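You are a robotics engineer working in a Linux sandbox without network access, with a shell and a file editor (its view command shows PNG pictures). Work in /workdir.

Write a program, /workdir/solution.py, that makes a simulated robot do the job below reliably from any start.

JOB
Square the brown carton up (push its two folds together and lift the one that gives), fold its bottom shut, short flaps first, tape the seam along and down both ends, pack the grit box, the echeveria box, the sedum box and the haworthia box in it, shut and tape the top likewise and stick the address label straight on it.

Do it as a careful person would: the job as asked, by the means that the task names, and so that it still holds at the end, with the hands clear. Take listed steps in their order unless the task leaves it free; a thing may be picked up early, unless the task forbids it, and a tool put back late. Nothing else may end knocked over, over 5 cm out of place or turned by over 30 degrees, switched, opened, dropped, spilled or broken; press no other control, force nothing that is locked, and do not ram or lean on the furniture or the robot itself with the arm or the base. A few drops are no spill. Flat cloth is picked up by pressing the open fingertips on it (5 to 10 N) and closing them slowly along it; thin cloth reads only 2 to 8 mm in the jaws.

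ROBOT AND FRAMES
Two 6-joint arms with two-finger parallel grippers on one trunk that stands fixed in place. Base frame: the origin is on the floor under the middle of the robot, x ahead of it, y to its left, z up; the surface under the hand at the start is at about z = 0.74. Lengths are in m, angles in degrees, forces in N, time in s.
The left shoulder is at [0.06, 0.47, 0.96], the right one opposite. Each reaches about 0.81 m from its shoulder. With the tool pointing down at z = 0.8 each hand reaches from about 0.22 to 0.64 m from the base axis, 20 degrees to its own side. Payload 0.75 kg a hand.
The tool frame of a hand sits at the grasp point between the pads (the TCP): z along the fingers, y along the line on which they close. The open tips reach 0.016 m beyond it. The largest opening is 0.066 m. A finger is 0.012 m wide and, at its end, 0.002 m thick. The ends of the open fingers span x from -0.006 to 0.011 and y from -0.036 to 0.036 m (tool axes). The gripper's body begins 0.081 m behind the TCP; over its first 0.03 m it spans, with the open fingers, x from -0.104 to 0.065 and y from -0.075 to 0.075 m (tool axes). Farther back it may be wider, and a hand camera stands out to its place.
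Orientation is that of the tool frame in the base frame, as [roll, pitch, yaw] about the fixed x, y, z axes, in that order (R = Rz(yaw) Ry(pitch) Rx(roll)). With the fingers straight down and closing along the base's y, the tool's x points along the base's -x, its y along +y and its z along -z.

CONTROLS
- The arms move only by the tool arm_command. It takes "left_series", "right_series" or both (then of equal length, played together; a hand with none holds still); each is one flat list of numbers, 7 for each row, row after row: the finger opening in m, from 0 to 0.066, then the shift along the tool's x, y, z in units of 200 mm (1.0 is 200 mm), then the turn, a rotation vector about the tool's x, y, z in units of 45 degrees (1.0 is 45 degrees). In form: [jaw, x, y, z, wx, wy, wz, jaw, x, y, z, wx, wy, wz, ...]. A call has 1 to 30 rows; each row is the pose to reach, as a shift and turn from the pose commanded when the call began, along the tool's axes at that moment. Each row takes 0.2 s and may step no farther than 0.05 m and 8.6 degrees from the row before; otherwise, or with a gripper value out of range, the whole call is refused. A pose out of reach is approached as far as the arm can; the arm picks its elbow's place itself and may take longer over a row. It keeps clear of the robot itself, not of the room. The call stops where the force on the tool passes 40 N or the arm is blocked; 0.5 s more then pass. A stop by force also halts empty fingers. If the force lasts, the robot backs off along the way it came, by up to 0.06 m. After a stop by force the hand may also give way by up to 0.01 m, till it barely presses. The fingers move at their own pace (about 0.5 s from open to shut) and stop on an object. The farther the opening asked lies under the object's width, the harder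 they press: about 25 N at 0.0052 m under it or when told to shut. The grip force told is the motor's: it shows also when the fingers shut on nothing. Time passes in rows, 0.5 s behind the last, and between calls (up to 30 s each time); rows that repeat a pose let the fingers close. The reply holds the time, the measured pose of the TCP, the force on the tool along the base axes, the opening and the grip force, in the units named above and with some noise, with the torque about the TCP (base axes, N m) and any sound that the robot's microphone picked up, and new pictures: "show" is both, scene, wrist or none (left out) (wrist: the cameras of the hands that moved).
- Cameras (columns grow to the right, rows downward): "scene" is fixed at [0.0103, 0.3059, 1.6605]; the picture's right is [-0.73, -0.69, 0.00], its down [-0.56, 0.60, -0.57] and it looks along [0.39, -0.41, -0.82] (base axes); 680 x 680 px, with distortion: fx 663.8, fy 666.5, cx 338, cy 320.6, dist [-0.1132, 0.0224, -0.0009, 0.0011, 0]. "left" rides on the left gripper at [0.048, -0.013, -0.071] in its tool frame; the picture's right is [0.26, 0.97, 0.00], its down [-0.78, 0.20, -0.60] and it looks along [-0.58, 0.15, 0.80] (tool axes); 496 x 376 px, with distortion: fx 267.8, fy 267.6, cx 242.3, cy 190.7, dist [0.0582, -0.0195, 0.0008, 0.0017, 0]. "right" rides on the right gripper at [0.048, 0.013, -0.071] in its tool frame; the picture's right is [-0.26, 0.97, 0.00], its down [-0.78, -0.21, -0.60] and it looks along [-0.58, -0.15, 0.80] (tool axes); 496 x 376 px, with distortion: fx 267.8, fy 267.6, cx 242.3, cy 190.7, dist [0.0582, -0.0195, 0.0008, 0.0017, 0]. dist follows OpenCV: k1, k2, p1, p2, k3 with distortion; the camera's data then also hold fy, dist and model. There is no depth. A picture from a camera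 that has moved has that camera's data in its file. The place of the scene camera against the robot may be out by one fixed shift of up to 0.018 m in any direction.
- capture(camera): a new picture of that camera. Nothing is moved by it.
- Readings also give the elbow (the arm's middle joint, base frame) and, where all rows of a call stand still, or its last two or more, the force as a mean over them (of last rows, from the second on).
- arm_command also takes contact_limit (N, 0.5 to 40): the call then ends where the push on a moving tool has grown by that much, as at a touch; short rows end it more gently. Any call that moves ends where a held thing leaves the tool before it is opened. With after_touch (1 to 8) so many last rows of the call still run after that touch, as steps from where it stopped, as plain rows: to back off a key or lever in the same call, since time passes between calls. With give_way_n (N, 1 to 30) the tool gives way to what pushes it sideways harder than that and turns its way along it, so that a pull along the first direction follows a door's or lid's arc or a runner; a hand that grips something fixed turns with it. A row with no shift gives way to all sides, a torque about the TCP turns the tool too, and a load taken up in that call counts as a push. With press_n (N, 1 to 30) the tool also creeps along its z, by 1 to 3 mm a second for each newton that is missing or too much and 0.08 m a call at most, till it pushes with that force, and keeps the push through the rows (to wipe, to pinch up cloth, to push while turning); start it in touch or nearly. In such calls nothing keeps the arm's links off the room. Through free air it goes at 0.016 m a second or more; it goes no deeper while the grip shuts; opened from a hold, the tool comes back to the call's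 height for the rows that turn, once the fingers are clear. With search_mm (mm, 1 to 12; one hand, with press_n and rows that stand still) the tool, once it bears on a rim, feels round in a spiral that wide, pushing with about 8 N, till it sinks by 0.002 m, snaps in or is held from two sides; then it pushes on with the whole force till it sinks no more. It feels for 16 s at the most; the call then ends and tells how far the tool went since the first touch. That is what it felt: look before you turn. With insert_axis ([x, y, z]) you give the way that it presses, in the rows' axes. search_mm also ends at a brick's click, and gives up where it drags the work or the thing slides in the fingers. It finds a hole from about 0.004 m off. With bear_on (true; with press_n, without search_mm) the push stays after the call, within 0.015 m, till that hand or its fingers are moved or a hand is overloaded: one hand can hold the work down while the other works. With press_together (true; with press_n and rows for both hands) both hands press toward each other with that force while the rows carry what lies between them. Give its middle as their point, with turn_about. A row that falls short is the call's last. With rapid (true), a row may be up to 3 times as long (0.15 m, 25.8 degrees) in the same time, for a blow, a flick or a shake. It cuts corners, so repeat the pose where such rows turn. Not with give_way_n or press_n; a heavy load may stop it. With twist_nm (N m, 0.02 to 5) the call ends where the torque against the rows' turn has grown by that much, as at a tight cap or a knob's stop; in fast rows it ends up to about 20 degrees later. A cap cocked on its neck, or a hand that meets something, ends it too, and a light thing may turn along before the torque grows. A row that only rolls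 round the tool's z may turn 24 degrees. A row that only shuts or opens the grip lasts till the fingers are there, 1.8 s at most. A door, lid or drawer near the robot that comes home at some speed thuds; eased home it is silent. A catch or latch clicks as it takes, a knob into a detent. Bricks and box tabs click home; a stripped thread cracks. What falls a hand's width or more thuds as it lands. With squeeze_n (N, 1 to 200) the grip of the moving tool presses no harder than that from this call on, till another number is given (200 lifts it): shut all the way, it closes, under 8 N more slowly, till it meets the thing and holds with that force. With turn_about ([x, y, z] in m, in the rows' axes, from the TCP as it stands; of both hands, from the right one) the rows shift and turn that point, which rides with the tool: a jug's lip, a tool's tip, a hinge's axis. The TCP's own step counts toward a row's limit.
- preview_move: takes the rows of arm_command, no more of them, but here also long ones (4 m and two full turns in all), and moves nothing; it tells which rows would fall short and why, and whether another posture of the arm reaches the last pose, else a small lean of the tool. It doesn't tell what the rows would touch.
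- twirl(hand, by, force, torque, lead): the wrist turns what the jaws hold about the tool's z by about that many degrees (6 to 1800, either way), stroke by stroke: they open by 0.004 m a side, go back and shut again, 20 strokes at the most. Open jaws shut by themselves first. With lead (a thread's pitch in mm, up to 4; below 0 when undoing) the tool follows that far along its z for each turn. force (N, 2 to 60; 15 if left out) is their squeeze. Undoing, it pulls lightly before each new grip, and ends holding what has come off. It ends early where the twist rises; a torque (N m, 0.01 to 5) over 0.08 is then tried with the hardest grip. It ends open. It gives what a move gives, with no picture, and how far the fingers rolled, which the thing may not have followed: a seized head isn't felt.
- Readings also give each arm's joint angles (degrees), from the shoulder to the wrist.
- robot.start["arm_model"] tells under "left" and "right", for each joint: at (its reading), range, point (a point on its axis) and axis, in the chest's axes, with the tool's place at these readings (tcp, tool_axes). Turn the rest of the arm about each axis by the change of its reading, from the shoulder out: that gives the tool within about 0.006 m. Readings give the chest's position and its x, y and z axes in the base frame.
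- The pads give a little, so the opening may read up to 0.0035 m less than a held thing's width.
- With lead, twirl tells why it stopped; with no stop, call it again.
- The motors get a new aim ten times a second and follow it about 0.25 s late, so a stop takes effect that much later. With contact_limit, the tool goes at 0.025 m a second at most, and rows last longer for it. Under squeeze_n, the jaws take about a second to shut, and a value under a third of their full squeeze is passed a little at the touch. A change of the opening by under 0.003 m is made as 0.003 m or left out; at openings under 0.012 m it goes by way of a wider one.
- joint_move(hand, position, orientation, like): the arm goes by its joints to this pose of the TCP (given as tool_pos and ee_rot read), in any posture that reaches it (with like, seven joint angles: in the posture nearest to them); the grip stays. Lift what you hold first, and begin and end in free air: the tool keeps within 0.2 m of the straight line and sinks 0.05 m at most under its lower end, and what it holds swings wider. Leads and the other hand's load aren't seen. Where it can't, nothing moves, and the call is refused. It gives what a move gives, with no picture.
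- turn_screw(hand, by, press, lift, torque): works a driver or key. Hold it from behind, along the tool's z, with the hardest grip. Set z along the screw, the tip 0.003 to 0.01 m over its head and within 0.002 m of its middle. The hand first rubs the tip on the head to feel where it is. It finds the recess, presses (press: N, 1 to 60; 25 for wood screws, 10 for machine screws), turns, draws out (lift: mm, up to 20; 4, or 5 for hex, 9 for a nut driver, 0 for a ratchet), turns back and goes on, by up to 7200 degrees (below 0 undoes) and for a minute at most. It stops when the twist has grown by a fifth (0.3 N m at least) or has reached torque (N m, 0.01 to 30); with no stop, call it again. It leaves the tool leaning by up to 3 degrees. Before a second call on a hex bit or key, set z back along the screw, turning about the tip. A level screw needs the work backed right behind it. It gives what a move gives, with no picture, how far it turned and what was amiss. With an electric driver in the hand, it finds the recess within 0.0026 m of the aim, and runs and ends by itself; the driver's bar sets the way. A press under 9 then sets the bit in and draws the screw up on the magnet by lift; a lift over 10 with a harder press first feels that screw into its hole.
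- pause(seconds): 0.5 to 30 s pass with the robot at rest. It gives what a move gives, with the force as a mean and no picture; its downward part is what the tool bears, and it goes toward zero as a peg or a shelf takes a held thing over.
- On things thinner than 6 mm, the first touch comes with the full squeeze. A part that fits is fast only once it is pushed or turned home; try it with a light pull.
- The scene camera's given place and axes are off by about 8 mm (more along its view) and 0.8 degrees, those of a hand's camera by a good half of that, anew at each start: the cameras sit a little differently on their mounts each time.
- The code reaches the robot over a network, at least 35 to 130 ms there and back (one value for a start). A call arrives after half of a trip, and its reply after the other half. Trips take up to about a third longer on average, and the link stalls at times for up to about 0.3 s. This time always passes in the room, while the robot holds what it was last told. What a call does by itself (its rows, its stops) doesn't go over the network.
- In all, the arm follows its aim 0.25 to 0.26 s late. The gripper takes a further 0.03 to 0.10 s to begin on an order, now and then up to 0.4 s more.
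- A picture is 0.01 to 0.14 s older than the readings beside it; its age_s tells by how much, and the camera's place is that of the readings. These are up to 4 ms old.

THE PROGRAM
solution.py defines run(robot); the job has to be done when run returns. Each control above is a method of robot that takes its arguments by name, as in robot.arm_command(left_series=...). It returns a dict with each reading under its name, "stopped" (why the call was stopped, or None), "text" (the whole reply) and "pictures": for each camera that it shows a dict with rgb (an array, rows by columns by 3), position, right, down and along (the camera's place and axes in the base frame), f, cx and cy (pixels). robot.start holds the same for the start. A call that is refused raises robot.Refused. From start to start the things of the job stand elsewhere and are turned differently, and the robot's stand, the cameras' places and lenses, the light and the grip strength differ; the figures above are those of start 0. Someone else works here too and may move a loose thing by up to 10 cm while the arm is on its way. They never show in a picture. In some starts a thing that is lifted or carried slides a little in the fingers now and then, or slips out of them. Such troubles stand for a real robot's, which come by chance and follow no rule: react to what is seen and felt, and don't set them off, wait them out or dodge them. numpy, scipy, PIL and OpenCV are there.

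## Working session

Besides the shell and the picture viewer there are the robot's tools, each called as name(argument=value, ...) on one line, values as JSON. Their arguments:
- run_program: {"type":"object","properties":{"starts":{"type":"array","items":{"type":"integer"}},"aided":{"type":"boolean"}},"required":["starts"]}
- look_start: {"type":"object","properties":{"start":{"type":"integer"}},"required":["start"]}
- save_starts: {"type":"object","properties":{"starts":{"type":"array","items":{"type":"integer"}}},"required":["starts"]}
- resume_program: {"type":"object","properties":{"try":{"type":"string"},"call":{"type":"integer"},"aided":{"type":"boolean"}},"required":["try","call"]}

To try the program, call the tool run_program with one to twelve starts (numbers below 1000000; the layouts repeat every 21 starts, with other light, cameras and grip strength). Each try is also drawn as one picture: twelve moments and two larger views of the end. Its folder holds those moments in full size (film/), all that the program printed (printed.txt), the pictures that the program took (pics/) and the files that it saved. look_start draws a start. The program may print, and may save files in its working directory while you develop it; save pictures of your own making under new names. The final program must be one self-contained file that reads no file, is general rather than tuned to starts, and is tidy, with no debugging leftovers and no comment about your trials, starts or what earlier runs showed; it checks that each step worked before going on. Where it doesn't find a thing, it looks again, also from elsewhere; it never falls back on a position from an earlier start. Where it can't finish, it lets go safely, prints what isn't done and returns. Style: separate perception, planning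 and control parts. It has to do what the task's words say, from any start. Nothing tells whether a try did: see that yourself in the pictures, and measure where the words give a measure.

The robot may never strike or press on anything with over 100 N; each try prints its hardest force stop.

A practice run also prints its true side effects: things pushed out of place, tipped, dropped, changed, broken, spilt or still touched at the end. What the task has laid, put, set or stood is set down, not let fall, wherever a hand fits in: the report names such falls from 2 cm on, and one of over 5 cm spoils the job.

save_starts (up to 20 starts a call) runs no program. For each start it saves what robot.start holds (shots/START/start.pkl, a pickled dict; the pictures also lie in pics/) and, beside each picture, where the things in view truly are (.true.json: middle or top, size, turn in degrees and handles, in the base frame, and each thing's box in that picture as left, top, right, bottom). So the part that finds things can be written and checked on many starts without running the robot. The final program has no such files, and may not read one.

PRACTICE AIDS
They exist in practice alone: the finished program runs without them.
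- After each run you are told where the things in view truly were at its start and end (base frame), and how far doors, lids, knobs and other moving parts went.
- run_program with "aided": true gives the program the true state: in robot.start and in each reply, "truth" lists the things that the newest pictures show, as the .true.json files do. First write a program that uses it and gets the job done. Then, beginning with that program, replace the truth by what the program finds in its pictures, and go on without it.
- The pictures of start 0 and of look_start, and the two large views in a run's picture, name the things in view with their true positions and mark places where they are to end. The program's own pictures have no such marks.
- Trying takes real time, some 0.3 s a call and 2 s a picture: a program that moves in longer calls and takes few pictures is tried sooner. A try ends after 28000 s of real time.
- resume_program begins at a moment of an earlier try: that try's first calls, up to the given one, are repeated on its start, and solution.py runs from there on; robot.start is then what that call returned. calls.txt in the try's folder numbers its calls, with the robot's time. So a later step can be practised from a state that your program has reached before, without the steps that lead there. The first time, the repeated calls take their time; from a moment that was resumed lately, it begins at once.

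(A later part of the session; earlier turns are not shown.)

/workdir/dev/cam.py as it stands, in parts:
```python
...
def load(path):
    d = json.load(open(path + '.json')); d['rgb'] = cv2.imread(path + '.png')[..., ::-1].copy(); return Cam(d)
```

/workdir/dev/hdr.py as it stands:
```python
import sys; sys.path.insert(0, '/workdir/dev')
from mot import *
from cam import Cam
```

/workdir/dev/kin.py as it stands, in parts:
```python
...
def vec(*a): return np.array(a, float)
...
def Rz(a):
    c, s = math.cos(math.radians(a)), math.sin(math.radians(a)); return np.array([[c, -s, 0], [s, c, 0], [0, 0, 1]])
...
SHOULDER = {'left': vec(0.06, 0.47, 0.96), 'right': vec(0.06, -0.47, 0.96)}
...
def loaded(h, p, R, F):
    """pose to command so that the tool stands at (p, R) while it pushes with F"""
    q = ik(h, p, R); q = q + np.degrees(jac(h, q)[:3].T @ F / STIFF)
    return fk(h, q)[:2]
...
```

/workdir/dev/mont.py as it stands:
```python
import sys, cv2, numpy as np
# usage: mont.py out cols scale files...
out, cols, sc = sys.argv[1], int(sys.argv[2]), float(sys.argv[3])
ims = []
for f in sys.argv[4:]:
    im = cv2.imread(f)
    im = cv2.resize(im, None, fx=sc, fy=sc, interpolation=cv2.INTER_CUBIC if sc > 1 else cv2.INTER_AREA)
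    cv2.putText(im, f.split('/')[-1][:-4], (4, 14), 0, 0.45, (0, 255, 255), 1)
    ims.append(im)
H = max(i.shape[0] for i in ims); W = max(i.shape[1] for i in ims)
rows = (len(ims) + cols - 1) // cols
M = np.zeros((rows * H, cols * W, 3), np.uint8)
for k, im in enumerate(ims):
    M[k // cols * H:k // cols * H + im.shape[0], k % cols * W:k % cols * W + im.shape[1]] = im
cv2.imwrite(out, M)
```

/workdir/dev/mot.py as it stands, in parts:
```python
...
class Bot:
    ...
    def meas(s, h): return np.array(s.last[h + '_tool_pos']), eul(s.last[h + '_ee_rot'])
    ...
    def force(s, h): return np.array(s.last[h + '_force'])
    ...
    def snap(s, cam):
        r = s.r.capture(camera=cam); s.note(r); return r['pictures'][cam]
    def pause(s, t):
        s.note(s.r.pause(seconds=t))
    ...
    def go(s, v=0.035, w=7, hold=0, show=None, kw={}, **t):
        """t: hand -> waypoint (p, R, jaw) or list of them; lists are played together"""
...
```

View /workdir/tmp/m.png

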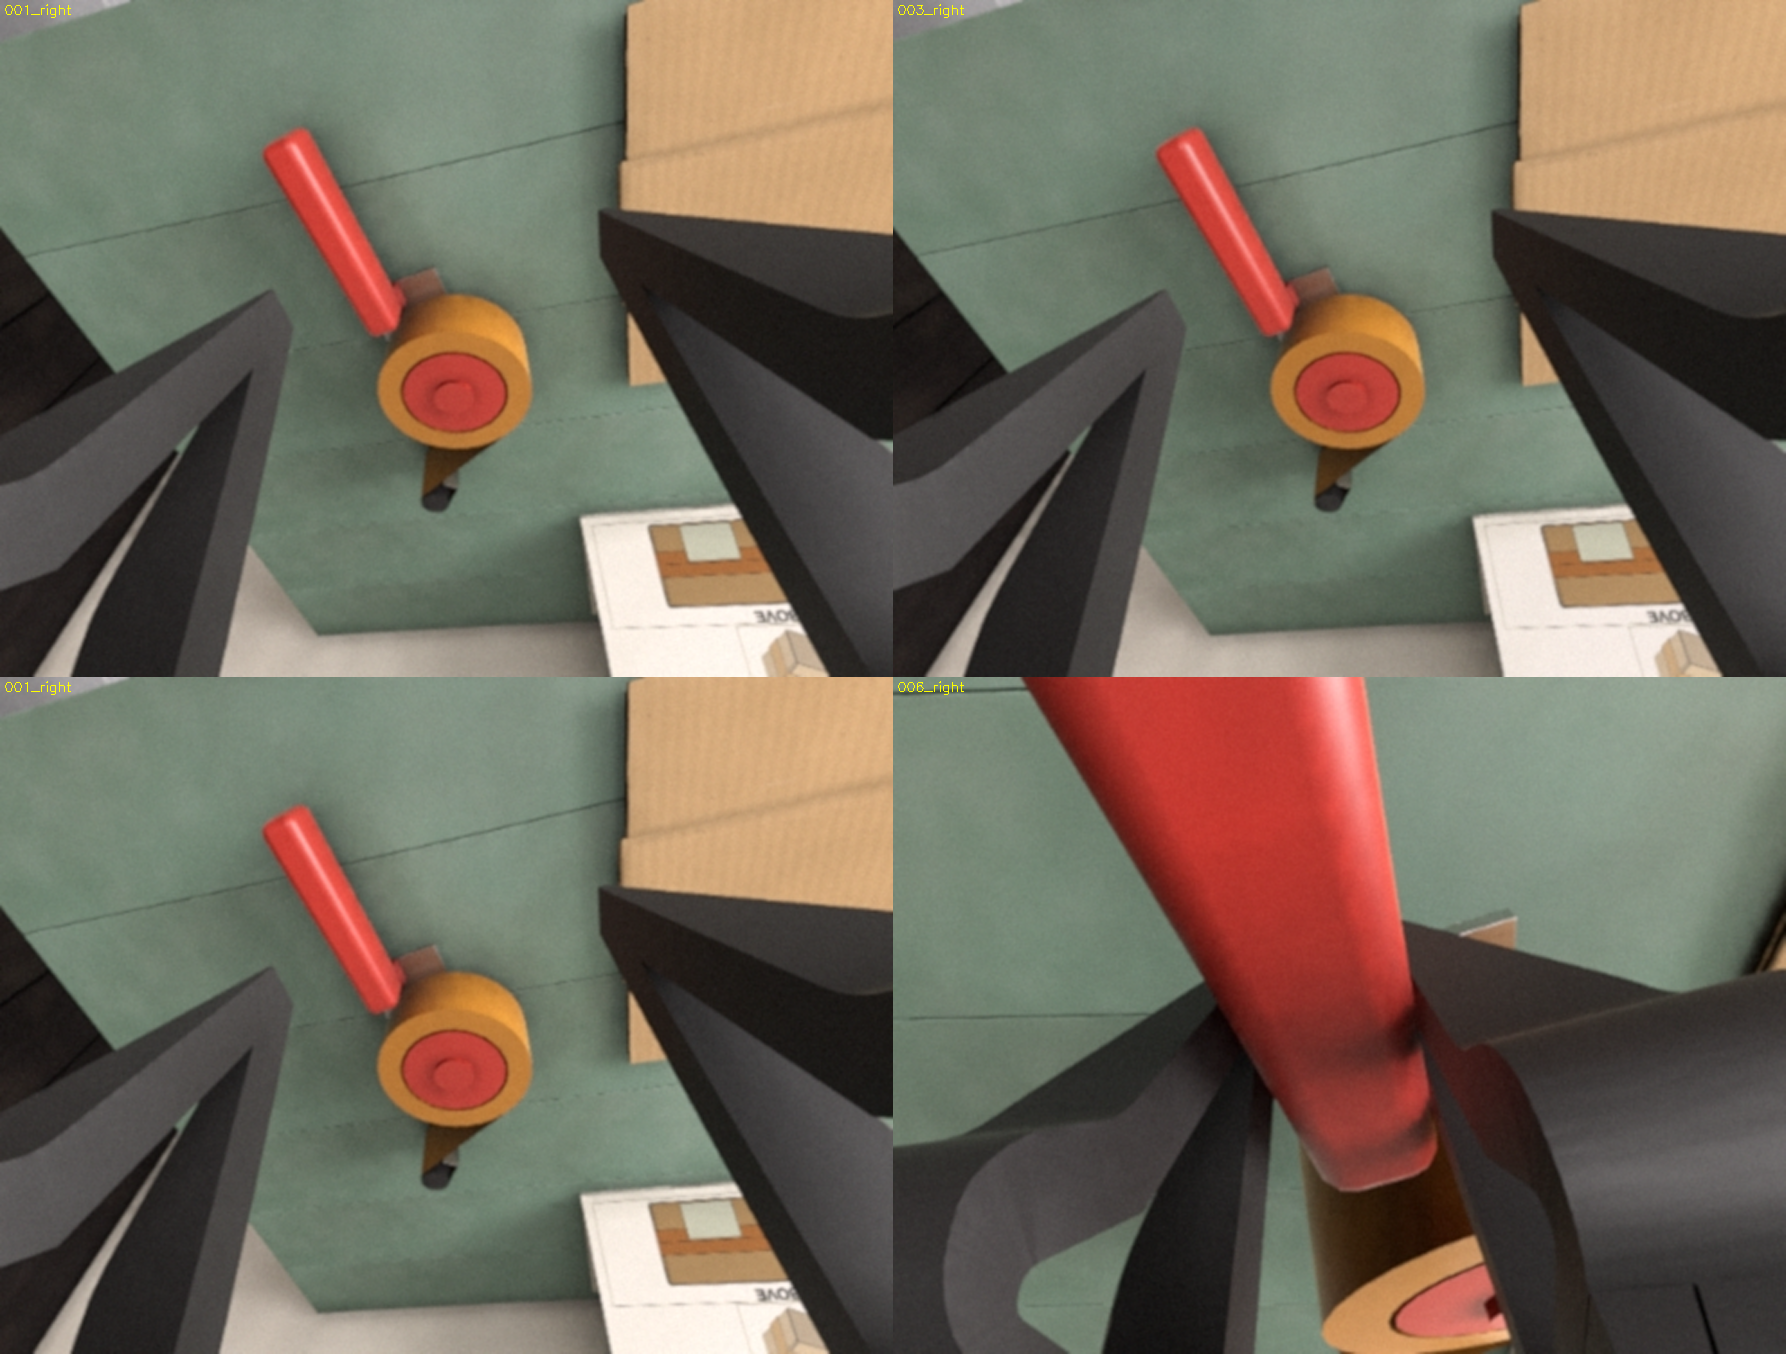

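```bash
cd /workdir; cat dev/hdr.py > solution.py; cat >> solution.py <<'EOF'
def run(robot):
    b = Bot(robot, ('013_start13', 6))
    def st(tag):
        g = b.truth['red tape gun']; p, R = b.meas('right'); c = b.truth['brown carton']
        print(b.n, tag, 'gun', g['centre'], g.get('yaw'), g.get('tilt'), g['foot_top_z'], np.round((g['centre'] - p) @ R * 1000), np.round((g['handles'][0] - p) @ R * 1000), 'e', np.round((p - b.cmd['right'][0]) * 1000), b.force('right'), 'carton', c['centre'], c['yaw'])
    G2T = aim(0, 34); grip = b.mem['grip']; print(grip)
    G = Rz(90) @ np.column_stack([vec(0, 0, -1), vec(0, -1, 0), vec(-1, 0, 0)]) @ Rz(15)
    s = Rz(90) @ vec(0, 1, 0)
    def pose(roller, G): return (roller + G @ grip, G @ G2T, 0.0)
    RL = aim(-50, 45, 180)
    b.go(right=pose(vec(0.53, -0.12, 0.80), G), left=(vec(0.43, 0.03, 0.87), RL, 0.066), hold=2, show='both'); st('above')
    b.go(right=pose(vec(0.53, -0.12, 0.72), G), v=0.005, kw=dict(contact_limit=8), show='both'); st('touch')
    p0, R0, _ = b.cmd['right']; b.mem['p0'] = p0
    b.go(right=(p0 + vec(0, 0, -0.016), R0, 0), hold=3); st('press')
    for y in (0.05, 0.1, 0.16):
        b.go(right=(p0 + s * y + vec(0, 0, -0.016), R0, 0), v=0.008, hold=3); st(y)
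    b.snap('scene'); b.snap('left')
    for y in (0.1, 0.05, 0.0):
        b.go(right=(p0 + s * y + vec(0, 0, -0.016), R0, 0), v=0.008, hold=3); st(y)
    b.snap('scene'); b.snap('left')
    b.go(right=(p0 + vec(0, 0, 0.04), R0, 0), v=0.008, hold=3, show='both'); st('lift'); b.snap('left')
    print([k for k in b.truth])
EOF
```

```text
(no output)
```

resume_program(try="013_start13", call=6, aided=true)

```text
start 13: the program ran to its end; ended at 47 s after 15 calls; force stops 0; side effects: post gun is still touched; picture: runs/016_start13/film.png
truly, at the start (base frame, m): brown carton middle [0.43, -0.155, 0.742], turned -90.0 degrees; grit box middle [0.615, -0.047, 0.756], turned 151.0 degrees; brown carton inside top [0.388, -0.155, 0.818], turned -90.0 degrees; echeveria box middle [0.28, 0.183, 0.76], turned 100.0 degrees; sedum box middle [0.469, 0.041, 0.76], turned 115.0 degrees; haworthia box middle [0.427, 0.211, 0.76], turned -160.0 degrees; address label middle [0.578, 0.07, 0.815], turned -90.0 degrees; brown carton left bottom flap middle [0.348, -0.12, 0.748], turned to 0.0 degrees (shut 90.0, open 0.0); brown carton front bottom flap middle [0.344, -0.155, 0.742], turned to 0.0 degrees (shut 90.0, open 0.0); brown carton left wall middle [0.43, -0.12, 0.748], turned to 2.0 degrees (shut 90.0, open 0.0); brown carton left top flap middle [0.512, -0.12, 0.748], turned to 0.0 degrees (shut 90.0, open 0.0); brown carton back bottom flap middle [0.344, -0.305, 0.751], turned to 0.0 degrees (shut 90.0, open 0.0); brown carton front top flap middle [0.516, -0.155, 0.742], turned to 0.0 degrees (shut 90.0, open 0.0); brown carton back wall middle [0.43, -0.305, 0.751], turned to 178.0 degrees (shut 90.0, open 0.0); brown carton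 right bottom flap middle [0.347, -0.34, 0.744], turned to -0.0 degrees (shut 90.0, open 0.0); brown carton right wall middle [0.43, -0.34, 0.744], turned to 2.0 degrees (shut 90.0, open 0.0)
truly, at the end (base frame, m): brown carton middle [0.43, -0.155, 0.742], turned -90.0 degrees; grit box middle [0.615, -0.047, 0.756], turned 151.0 degrees; brown carton inside top [0.388, -0.155, 0.819], turned -90.0 degrees; echeveria box middle [0.28, 0.183, 0.76], turned 100.0 degrees; sedum box middle [0.469, 0.041, 0.76], turned 115.0 degrees; haworthia box middle [0.427, 0.211, 0.76], turned -160.0 degrees; address label middle [0.578, 0.07, 0.815], turned -90.0 degrees; red tape gun middle [0.527, -0.116, 0.926], turned -24.0 degrees; brown carton left wall middle [0.43, -0.12, 0.748], turned to 2.0 degrees (shut 90.0, open 0.0); brown carton left bottom flap middle [0.348, -0.12, 0.748], turned to 0.3 degrees (shut 90.0, open 0.0); brown carton left top flap middle [0.512, -0.12, 0.748], turned to 0.4 degrees (shut 90.0, open 0.0); label feeder middle [0.611, 0.07, 0.777], turned -90.0 degrees; brown carton front top flap middle [0.516, -0.155, 0.742], turned to -0.0 degrees (shut 90.0, open 0.0); brown carton front bottom flap middle [0.344, -0.155, 0.742], turned to 0.0 degrees (shut 90.0, open 0.0); brown carton back top flap middle [0.516, -0.305, 0.751], turned to 0.0 degrees (shut 90.0, open 0.0); brown carton back wall middle [0.43, -0.305, 0.751], turned to 178.0 degrees (shut 90.0, open 0.0)
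truly, parts that move: brown carton left bottom flap turns from 90 (shut) to 0 (open) degrees: 0 at the start, 0 to 0.3 on the way, 0.3 at the end; brown carton front bottom flap turns from 90 (shut) to 0 (open) degrees: 0 at the start, 0 to 0 on the way, 0 at the end; brown carton left wall turns from 90 (shut) to 0 (open) degrees: 2 at the start, 2 to 2 on the way, 2 at the end; brown carton left top flap turns from 90 (shut) to 0 (open) degrees: 0 at the start, 0 to 0.4 on the way, 0.4 at the end; brown carton back bottom flap turns from 90 (shut) to 0 (open) degrees: 0 at the start, 0 to 0 on the way, 0 at the end; brown carton front top flap turns from 90 (shut) to 0 (open) degrees: 0 at the start, 0 to 0 on the way, -0 at the end; brown carton back wall turns from 90 (shut) to 0 (open) degrees: 178 at the start, 178 to 178 on the way, 178 at the end; brown carton right bottom flap turns from 90 (shut) to 0 (open) degrees: -0 at the start, -0 to -0 on the way, -0 at the end
[-0.1875  0.0335 -0.006 ]
!! path left (-4.49851170263193, 19, array([0.43, 0.03, 0.87]), array([ 49.9194,  28.5491,  99.1429,   0.4481,   7.3082, 179.4985])) jump 25
7 above gun [0.53, -0.121, 0.936] -12.0 86 [0.771, 1.102] [-42.   7.  27.] [ 37. -10. -24.] e [-2. -5. -7.] [-5.8 -2.9 -3.6] carton [0.43, -0.155, 0.742] -90.0
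   call 8 {'stopped': "stopped in row 10 (right hand): the force on the tool changed by as much as was asked; the commanded pose now lies on the row's line, as far along as the tool got"}
8 touch gun [0.535, -0.114, 0.911] -5.0 88 [0.746, 1.076] [-41.   6.  27.] [ 38. -11. -24.] e [0. 0. 0.] [0.9 0.3 1.2] carton [0.43, -0.155, 0.742] -90.0
9 press gun [0.534, -0.113, 0.911] -4.0 88 [0.746, 1.077] [-40.   5.  26.] [ 39. -11. -24.] e [-1.  1. 15.] [ 1.2 -0.4  6.7] carton [0.43, -0.155, 0.742] -90.0
10 0.05 gun [0.49, -0.114, 0.912] -4.0 88 [0.746, 1.077] [-39.   6.  25.] [ 41. -12. -25.] e [ 5. -0. 14.] [5.6 0.7 7.1] carton [0.43, -0.155, 0.742] -90.0
11 0.1 gun [0.439, -0.115, 0.912] -4.0 88 [0.746, 1.078] [-38.   5.  24.] [ 42. -12. -26.] e [ 5. -1. 13.] [3.8 1.4 6.2] carton [0.43, -0.155, 0.742] -90.0
12 0.16 gun [0.378, -0.114, 0.912] -4.0 88 [0.746, 1.078] [-36.   6.  24.] [ 41. -12. -27.] e [ 4. -0. 11.] [3.5 2.1 5.3] carton [0.43, -0.155, 0.742] -90.0
15 0.1 gun [0.427, -0.109, 0.912] -7.0 87 [0.746, 1.078] [-38.   6.  24.] [ 42. -12. -25.] e [-7.  5. 13.] [-4.7 -0.7  6.5] carton [0.43, -0.155, 0.742] -90.0
16 0.05 gun [0.477, -0.108, 0.912] -8.0 87 [0.746, 1.078] [-39.   6.  24.] [ 41. -12. -24.] e [-7.  6. 14.] [-5.4  0.1  6.6] carton [0.43, -0.155, 0.742] -90.0
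17 0.0 gun [0.527, -0.107, 0.911] -10.0 86 [0.745, 1.077] [-40.   6.  25.] [ 41. -12. -23.] e [-8.  7. 15.] [-6.  -1.2  6.4] carton [0.43, -0.155, 0.742] -90.0
20 lift gun [0.527, -0.116, 0.926] -24.0 84 [0.761, 1.092] [-42.   7.  25.] [ 39. -10. -23.] e [ -7.   1. -24.] [ 0.   0.9 -6.9] carton [0.43, -0.155, 0.742] -90.0
['brown carton', 'grit box', 'inside', 'echeveria box', 'sedum box', 'haworthia box', 'address label', 'left bottom flap', 'front bottom flap', 'left wall', 'left top flap', 'back bottom flap', 'front top flap', 'back wall', 'right bottom flap', 'right wall', 'red tape gun', 'right top flap', 'back top flap', 'label feeder']
```

```bash
cd /workdir; ls runs/016_start13/pics/*.png; cd runs/016_start13/pics; python3 /workdir/dev/mont.py /workdir/tmp/m.png 3 1.0 $(ls *scene.png | tail -3) $(ls *left.png | tail -4 | head -3)
```

```text
runs/016_start13/pics/010_right.png
runs/016_start13/pics/010_scene.png
runs/016_start13/pics/011_left.png
runs/016_start13/pics/011_right.png
runs/016_start13/pics/011_scene.png
runs/016_start13/pics/012_right.png
runs/016_start13/pics/012_scene.png
runs/016_start13/pics/018_scene.png
runs/016_start13/pics/019_left.png
runs/016_start13/pics/024_scene.png
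runs/016_start13/pics/025_left.png
runs/016_start13/pics/026_right.png
runs/016_start13/pics/026_scene.png
runs/016_start13/pics/027_left.png
```

View /workdir/tmp/m.png

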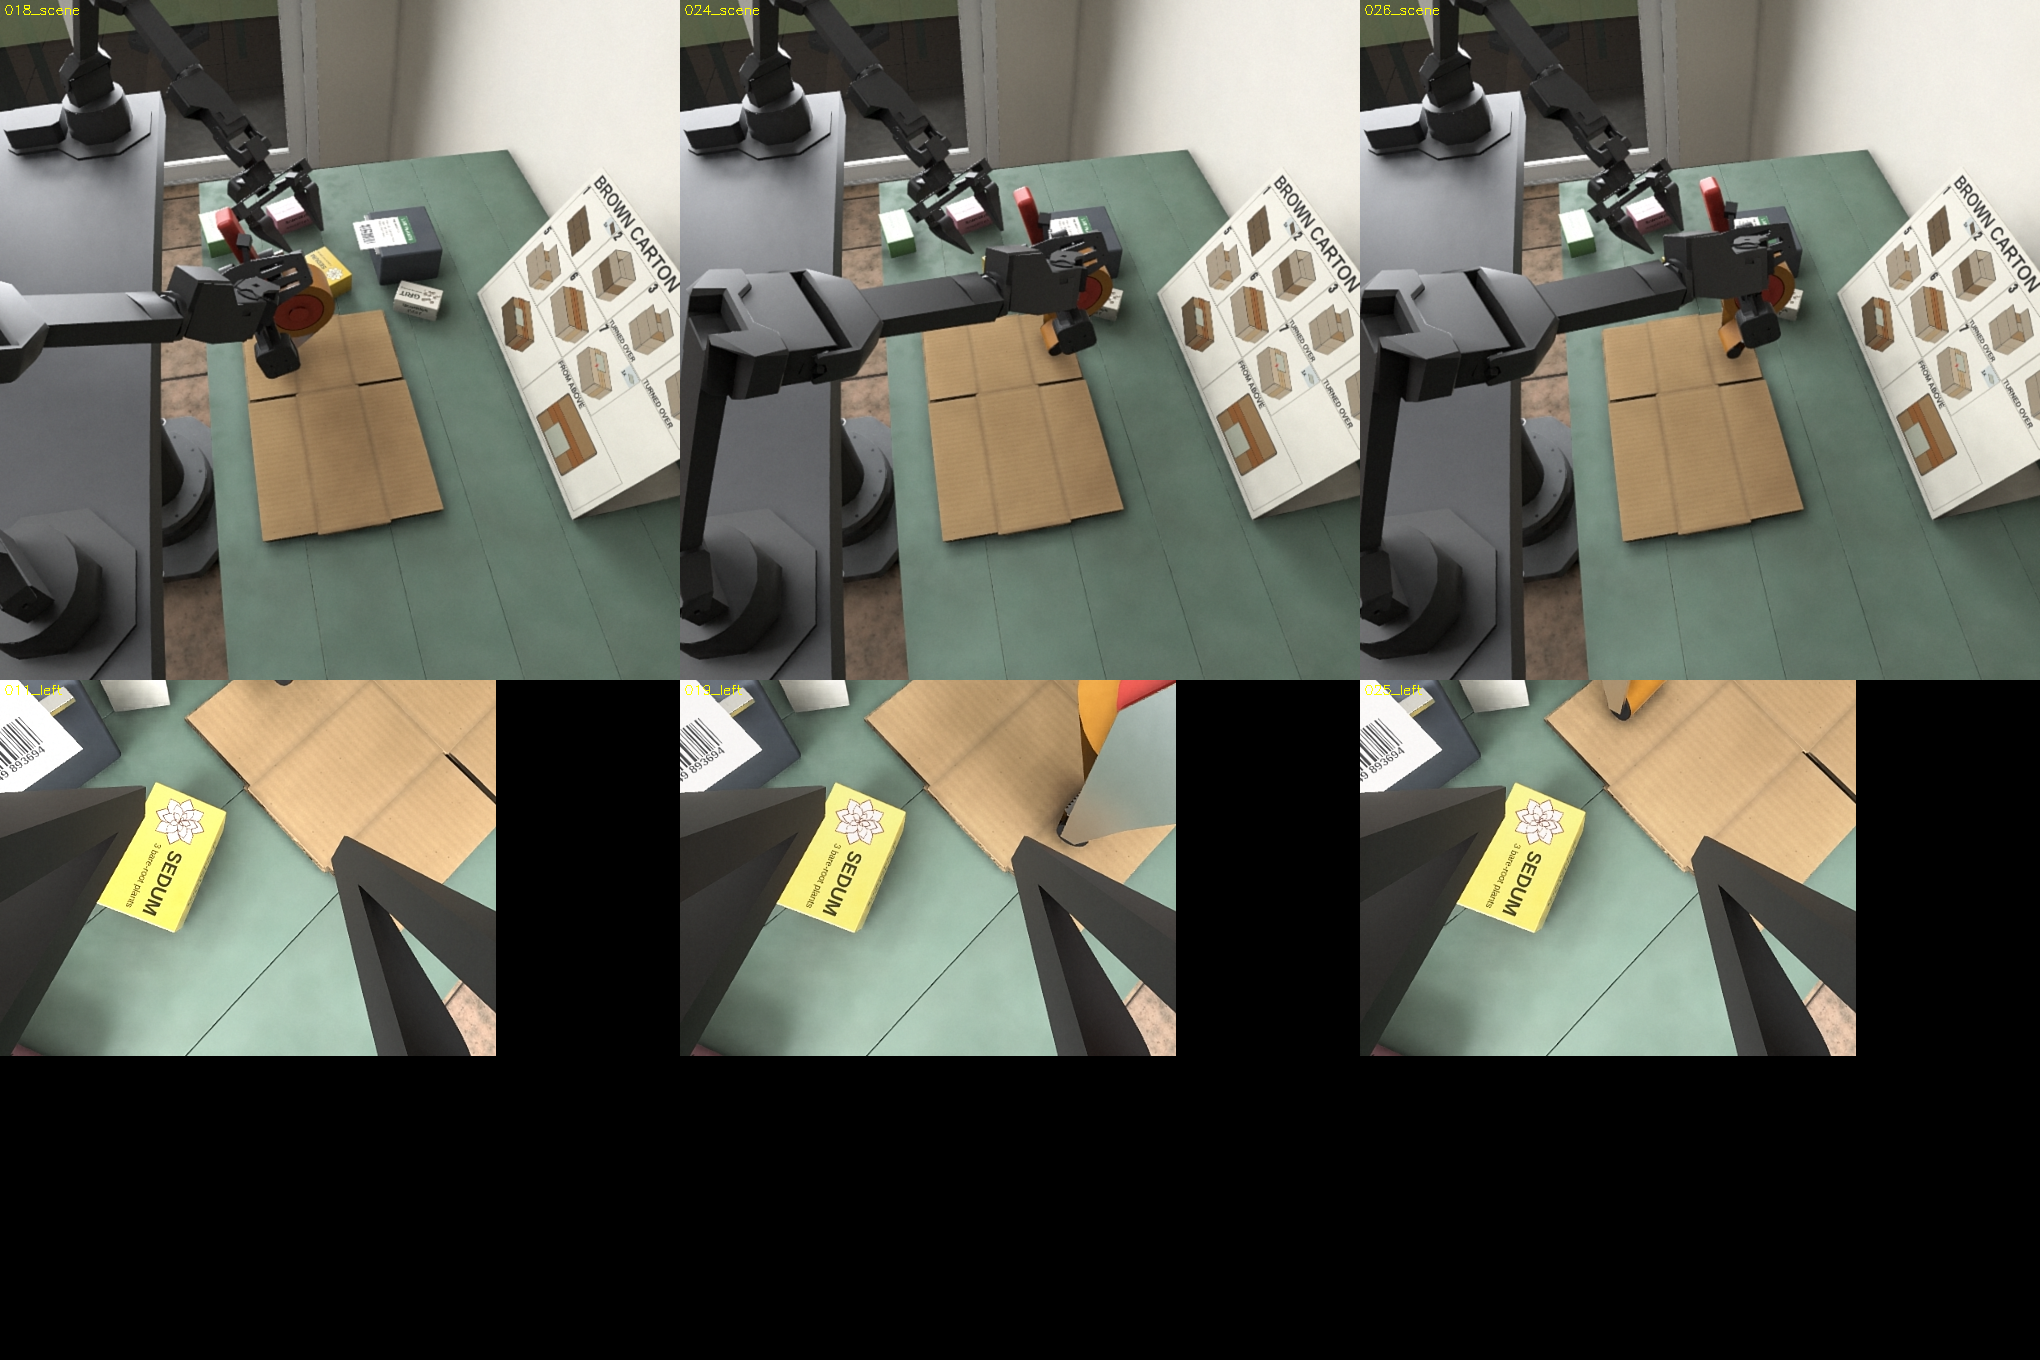

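```bash
cd /workdir; for r in 008 009 010; do echo "== $r"; tail -n +4 runs/${r}_start13/solution.py; done; cut -c1-170 runs/010_start13/printed.txt | tail -32; cat runs/010_start13/calls.txt | tail -22 | tr '\n' ' '
```

```text
== 008
def run(robot):
    b = Bot(robot)
    c = b.truth['brown carton']; C = vec(*c['centre'][:2], 0.74); A = Rz(c['yaw'])
    W = lambda x, y, z: C + A @ vec(x, y, z)
    ya = c['yaw']
    off = lambda R: -R @ vec(0, 0, 0.016)
    RL = aim(ya, 35, -90); RR = aim(ya + 180, 8, 90)
    b.go(left=(W(-0.125, 0, 0.12), RL, 0.0), right=(W(0.28, 0, 0.15), RR, 0.0))
    b.go(left=(W(-0.122, 0, 0.02) + off(RL), RL, 0.0), right=(W(0.275, 0, 0.02) + off(RR), RR, 0.0), hold=2); b.tell('above')
    b.go(left=(W(-0.122, 0, -0.03) + off(RL), RL, 0.0), v=0.005, kw=dict(contact_limit=6)); b.tell('contact', ['left'])
    b.go(right=(W(0.275, 0, -0.03) + off(RR), RR, 0.0), v=0.005, kw=dict(contact_limit=6)); b.tell('contact', ['right'])
    b.pause(1); b.tell('rest')
    b.go(right=(None, None, None), hold=8, kw=dict(press_n=8)); b.tell('press', ['right']); print(b.last['text'][-600:])
    b.pause(1); b.tell('rest', ['right'])
    b.go(right=(None, None, None), hold=3); b.tell('still', ['right'])
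    b.go(right=(b.cmd['right'][0] + vec(0, 0, 0.03), None, None), hold=3); b.tell('up', ['right'])
    b.go(right=(b.cmd['right'][0] - vec(0, 0, 0.02), None, None), hold=3); b.tell('down', ['right'])
    b.go(right=(None, None, None), hold=8, kw=dict(press_n=8, bear_on=True)); b.tell('bear', ['right'])
    b.pause(1); b.tell('rest', ['right'])
    b.go(right=(b.cmd['right'][0] + vec(0, 0, 0.03), None, None), hold=3); b.tell('up', ['right'])
== 009
def run(robot):
    b = Bot(robot, ('008_start13', 5))
    c = b.truth['brown carton']; C = vec(*c['centre'][:2], 0.74); A = Rz(c['yaw'])
    def st(tag):
        t = b.truth; print(b.n, tag, 'L', (b.meas('left')[0] - pl) @ A * 1000 // 1, b.force('left'), 'R', (b.meas('right')[0] - pr) @ A * 1000 // 1, b.force('right'), t['brown carton']['centre'], t['brown carton']['tilt'], t['left wall']['now'])
    pl, RL = b.meas('left'); pr, RR = b.meas('right')
    # right slides in, pushing the carton against the left fingertip
    b.go(left=(*loaded('left', pl, RL, vec(0, 0, -6)), 0), right=(pr + A @ vec(-0.032, 0, 0.0), RR, 0), v=0.005, hold=2); st('in')
    pl, RL = b.meas('left'); pr, _ = b.meas('right'); b.snap('scene')
    for F, dz in ((8, 0.002), (14, 0.004), (14, 0.01), (20, 0.01), (20, 0.016), (26, 0.016), (26, 0.024), (26, 0.034)):
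        b.go(left=(*loaded('left', pl, RL, A @ vec(F * 0.8, 0, -6)), 0), right=(*loaded('right', pr + vec(0, 0, dz), RR, A @ vec(-F, 0, 0)), 0), v=0.005, hold=5); st((F, dz))
        if b.truth['left wall']['now'] > 6 or (b.meas('left')[0] - pl) @ A[:, 0] > 0.02: break
    b.snap('scene')
== 010
def run(robot):
    b = Bot(robot, ('009_start13', 12))
    c = b.truth['brown carton']; C = vec(*c['centre'][:2], 0.74); A = Rz(c['yaw'])
    W = lambda x, y, z: C + A @ vec(x, y, z)
    def st(tag):
        t = b.truth; print(b.n, tag, 'L', b.force('left'), 'R', (b.meas('right')[0] - off(RR) - C) @ A * 1000 // 1, b.force('right'), t['brown carton']['centre'], t['brown carton']['tilt'], t['left wall']['now'])
    pl, RL = b.meas('left'); pr, RR = b.meas('right')
    off = lambda R: -R @ vec(0, 0, 0.016)
    st('')
    for a, F, lean in ((15, 12, 8), (25, 6, 10), (40, 2, 15), (55, 0, 25), (70, 0, 35), (85, 0, 45), (95, 0, 50), (70, 0, 50), (50, 0, 50)):
        RR = aim(c['yaw'] + 180, lean, 90); r = 0.146
        b.go(left=(*loaded('left', pl, RL, A @ vec(F * 0.8, 0, -6)), 0), right=(*loaded('right', W(0.115 + r * math.cos(math.radians(a)), 0, r * math.sin(math.radians(a)) - 0.003) + off(RR), RR, A @ vec(-F, 0, 0)), 0), v=0.008, w=3, hold=3, show='scene' if a in (40, 95, 50) else None); st(a)
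    b.pause(5); st('')
12  L [-3.6 26.4 10.3] R [264.   2.  15.] [  0.6 -27.6  -0.5] [0.432, -0.139, 0.743] 0 7.3
13 15 L [ 0.6 12.8 12.6] R [260.  -1.  29.] [ -1.6 -18.9  -0.4] [0.432, -0.138, 0.743] 0 13.1
14 25 L [-1.1  7.2 10.3] R [250.  -2.  53.] [ 2.5 -9.1 -0.6] [0.431, -0.137, 0.742] 0 22.5
15 40 L [ 0.6  2.5 11.4] R [233.  -3.  83.] [ 1.3 -4.5 -2.4] [0.43, -0.137, 0.742] 0 35.0
16 55 L [ 0.7  0.7 11.4] R [210.  -1. 111.] [-0.2 -6.9  2.3] [0.43, -0.135, 0.742] 0 47.9
17 70 L [-0.3  0.3 10.1] R [173.   2. 134.] [-2.1 -2.7  3.6] [0.43, -0.136, 0.742] 0 65.6
18 85 L [0.2 1.6 9.9] R [132.   3. 144.] [ 0.8 -1.8  2.4] [0.431, -0.133, 0.768] 14 60.2
19 95 L [-0.2  1.1 10.1] R [108.   4. 144.] [-0.8 -3.7  3.6] [0.431, -0.127, 0.787] 24 50.0
20 70 L [0.2 1.5 9.6] R [163.   1. 136.] [0. 1. 1.] [0.43, -0.131, 0.774] 17 38.7
21 50 L [-0.3  1.4  9.1] R [207.   1. 110.] [-0.3 -0.3  2. ] [0.431, -0.134, 0.754] 6 38.7
22  L [-0.2  1.8  9.7] R [207.   1. 109.] [-0.1  0.6  0.7] [0.431, -0.134, 0.754] 6 38.7
1 2.6 s arm_command 2 4.4 s arm_command 3 6.0 s arm_command 4 8.0 s arm_command 5 9.6 s pause 6 11.9 s arm_command 7 12.0 s capture 8 14.6 s arm_command 9 17.2 s arm_command 10 19.1 s arm_command 11 21.7 s arm_command 12 23.7 s arm_command 13 25.9 s arm_command 14 27.9 s arm_command 15 29.9 s arm_command 16 32.0 s arm_command 17 34.2 s arm_command 18 36.4 s arm_command 19 38.3 s arm_command 20 41.1 s arm_command 21 43.7 s arm_command 22 49.3 s pause 
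```

View /workdir/runs/010_start13/film.png

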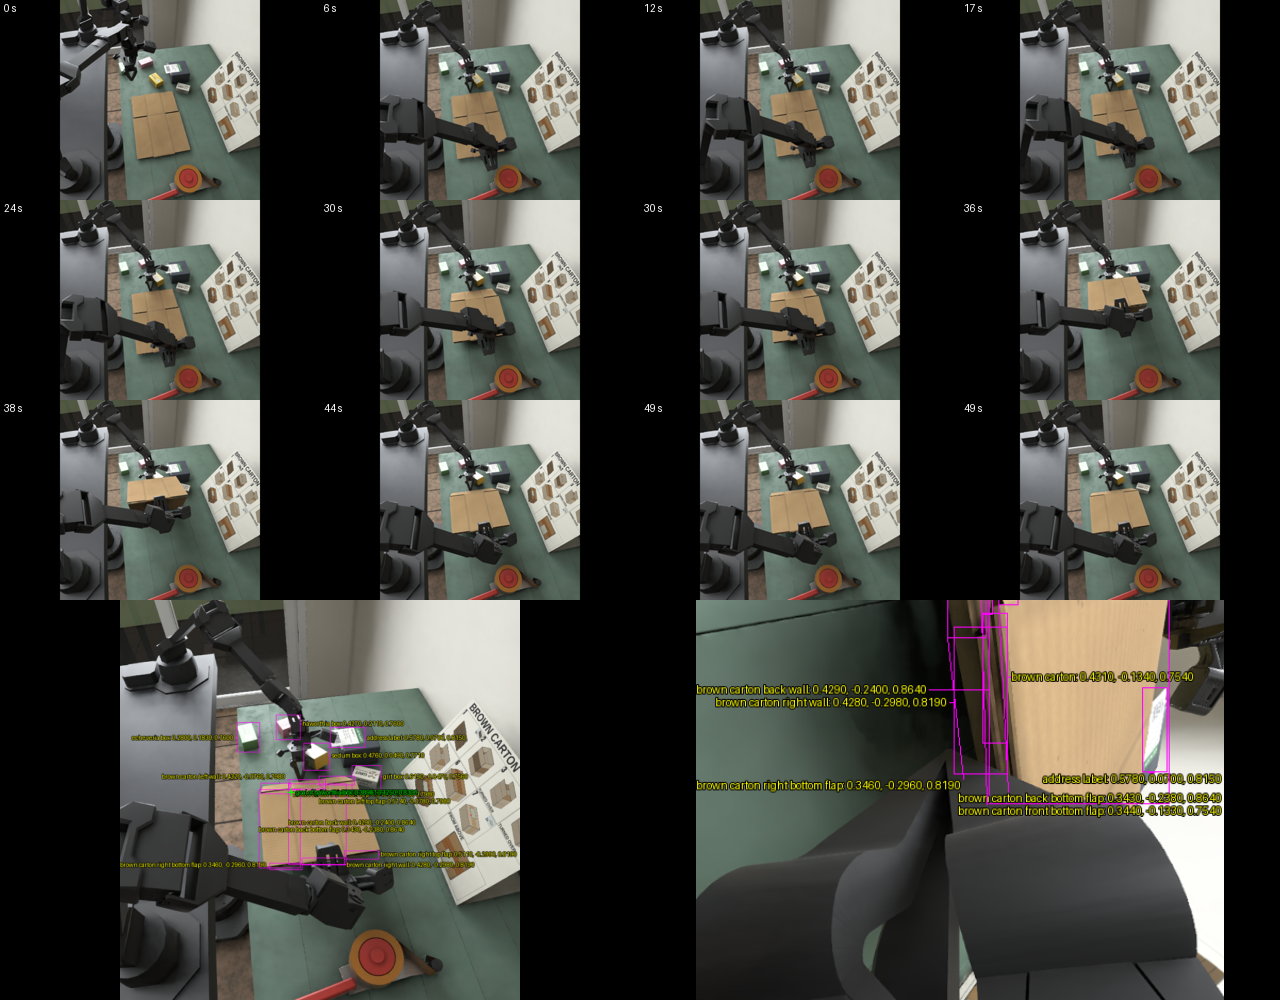

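```bash
cd /workdir; cat > dev/plan_view.py <<'E'
import json, glob, sys, numpy as np, cv2
sys.path.insert(0,'/workdir/dev')
from kin import *
def truth(n):
    T={}
    for f in glob.glob('/workdir/shots/%d/pics/*.true.json'%n):
        d=json.load(open(f)); d=d if isinstance(d,list) else d['things']
        for t in d: T[t['name']]=t
    return T
if __name__=='__main__':
    tiles=[]
    for n in range(20):
        T=truth(n); S=330; im=np.full((230,400,3),255,np.uint8)
        px=lambda p:(int((0.47-p[1])*S),int((0.86-p[0])*S))
        def rect(c,yaw,x0,x1,y0,y1,col):
            P=[np.array(c[:2])+Rz(yaw)[:2,:2]@vec(a,b) for a,b in((x0,y0),(x1,y0),(x1,y1),(x0,y1))]
            cv2.polylines(im,[np.array([px(p) for p in P])],True,col,1,cv2.LINE_AA)
        for x in (0.3,0.5,0.7): cv2.line(im,px((x,0.5)),px((x,-0.8)),(225,225,225))
        for y in (-0.4,-0.2,0,0.2,0.4): cv2.line(im,px((0.1,y)),px((0.9,y)),(225,225,225) if y else (170,170,170))
        for h in SHOULDER: cv2.circle(im,px(SHOULDER[h]),int(0.595*S),(255,200,200))
        for k,t in T.items():
            if k=='brown carton': rect(t['centre'],t['yaw'],-.11,.26,-.123,.123,(0,80,160)); rect(t['centre'],t['yaw'],-.11,.11,-.048,.048,(0,80,160))
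            elif 'carton' not in k and 'size' in t and 'centre' in t:
                a,b=t['size'][:2]; rect(t['centre'],t['yaw'],-a/2,a/2,-b/2,b/2,{'g':(90,90,90),'e':(0,160,0),'s':(0,200,220),'h':(200,0,200),'r':(0,0,255)}.get(k[0],(0,0,0)))
        cv2.putText(im,str(n),(3,15),0,0.5,(0,0,0)); cv2.rectangle(im,(0,0),(399,229),(0,0,0)); tiles.append(im)
        print(n,sorted(k for k in T if 'carton' not in k and 'box' not in k), [ (T[k]['centre'][:2],T[k]['yaw']) for k in ('red tape gun',) if k in T])
    cv2.imwrite('/workdir/tmp/m.png',np.vstack([np.hstack(tiles[i:i+4]) for i in range(0,20,4)]))
E
python3 dev/plan_view.py
```

```text
0 ['address label', 'label feeder'] []
1 ['address label'] []
2 ['address label'] []
3 ['address label', 'label feeder'] []
4 ['address label'] []
5 ['address label', 'label feeder'] []
6 ['address label'] []
7 ['address label', 'label feeder'] []
8 ['address label'] []
9 ['address label', 'label feeder'] []
10 ['address label'] []
11 ['address label'] []
12 ['address label', 'label feeder'] []
13 ['address label'] []
14 ['address label'] []
15 ['address label', 'label feeder'] []
16 ['address label'] []
17 ['address label'] []
18 ['address label'] []
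19 ['address label'] []
```

View /workdir/tmp/m.png

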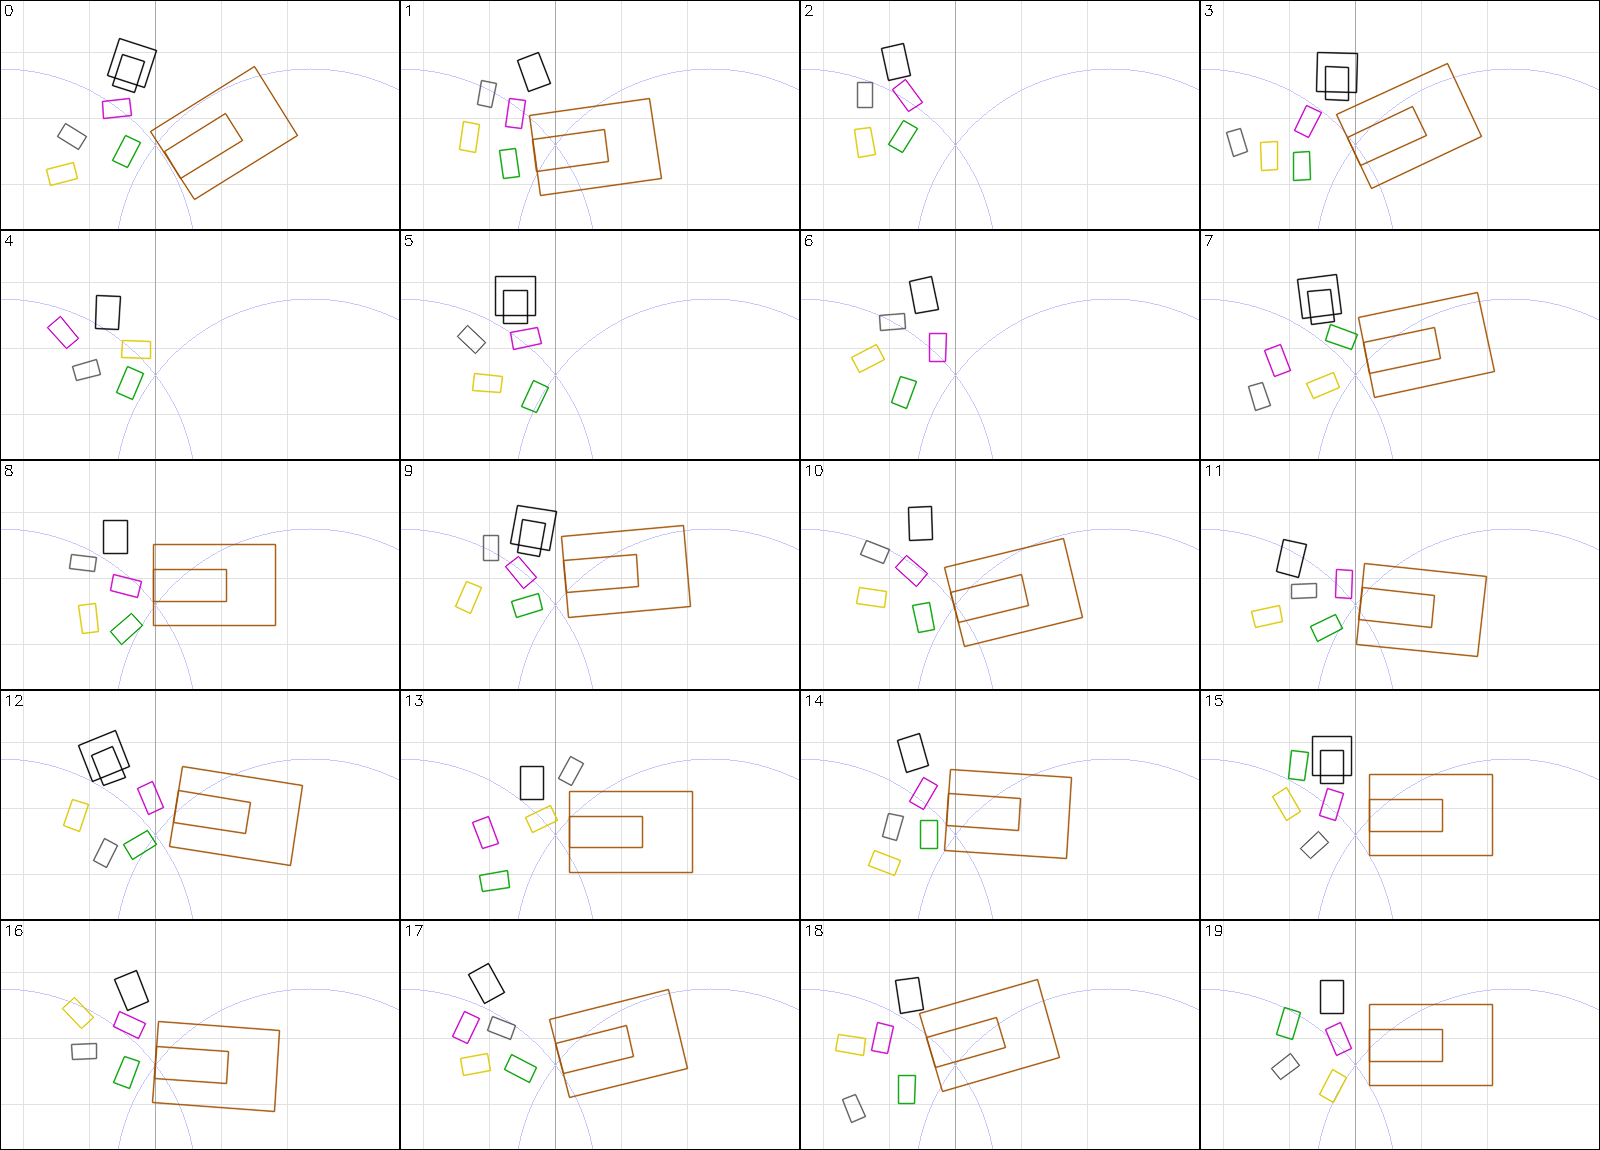

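```bash
cd /workdir; cat dev/hdr.py > solution.py; cat >> solution.py <<'EOF'
def run(robot):
    b = Bot(robot, ('010_start13', 14))
    c = b.truth['brown carton']; C = vec(*c['centre'][:2], 0.74); A = Rz(c['yaw'])
    W = lambda x, y, z: C + A @ vec(x, y, z)
    off = lambda R: -R @ vec(0, 0, 0.016)
    def st(tag):
        t = b.truth; print(b.n, tag, 'L', b.force('left'), 'R', np.round((b.meas('right')[0] - b.cmd['right'][0]) @ A * 1000), b.force('right'), t['brown carton']['centre'], t['brown carton']['yaw'], t['brown carton']['tilt'], t['left wall']['now'])
    pl, RL = b.meas('left')
    tipl = pl - off(RL)
    for a, lean, s, ll in ((40, 8, 0.003, 35), (55, 8, 0.008, 40), (70, 0, 0.014, 45), (85, -10, 0.022, 45), (95, -18, 0.026, 45), (95, -24, 0.028, 0), (105, -24, 0.028, 0), (117, -24, 0.028, 0), (100, -24, 0.028, 0), (70, -10, 0.01, 0)):
        RR = aim(c['yaw'] + 180, lean, 90); r = 0.15 - 0.006 * (a > 60); o = math.radians(21 - lean)
        tip = W(0.112 + r * math.cos(math.radians(a)) + s * math.sin(o), 0, r * math.sin(math.radians(a)) - s * math.cos(o))
        if ll:
            RL = aim(c['yaw'], ll, -90); left = (*loaded('left', tipl + off(RL), RL, vec(0, 0, -5)), 0)
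        else: left = (tipl + off(RL) + A @ vec(-0.08, 0, 0.08), RL, 0)
        b.go(left=left, right=(tip + off(RR), RR, 0), v=0.008, w=3, hold=2, show='scene' if a in (85, 117, 70) else None); st(a)
    b.pause(5); st('')
EOF
```

```text
(no output)
```

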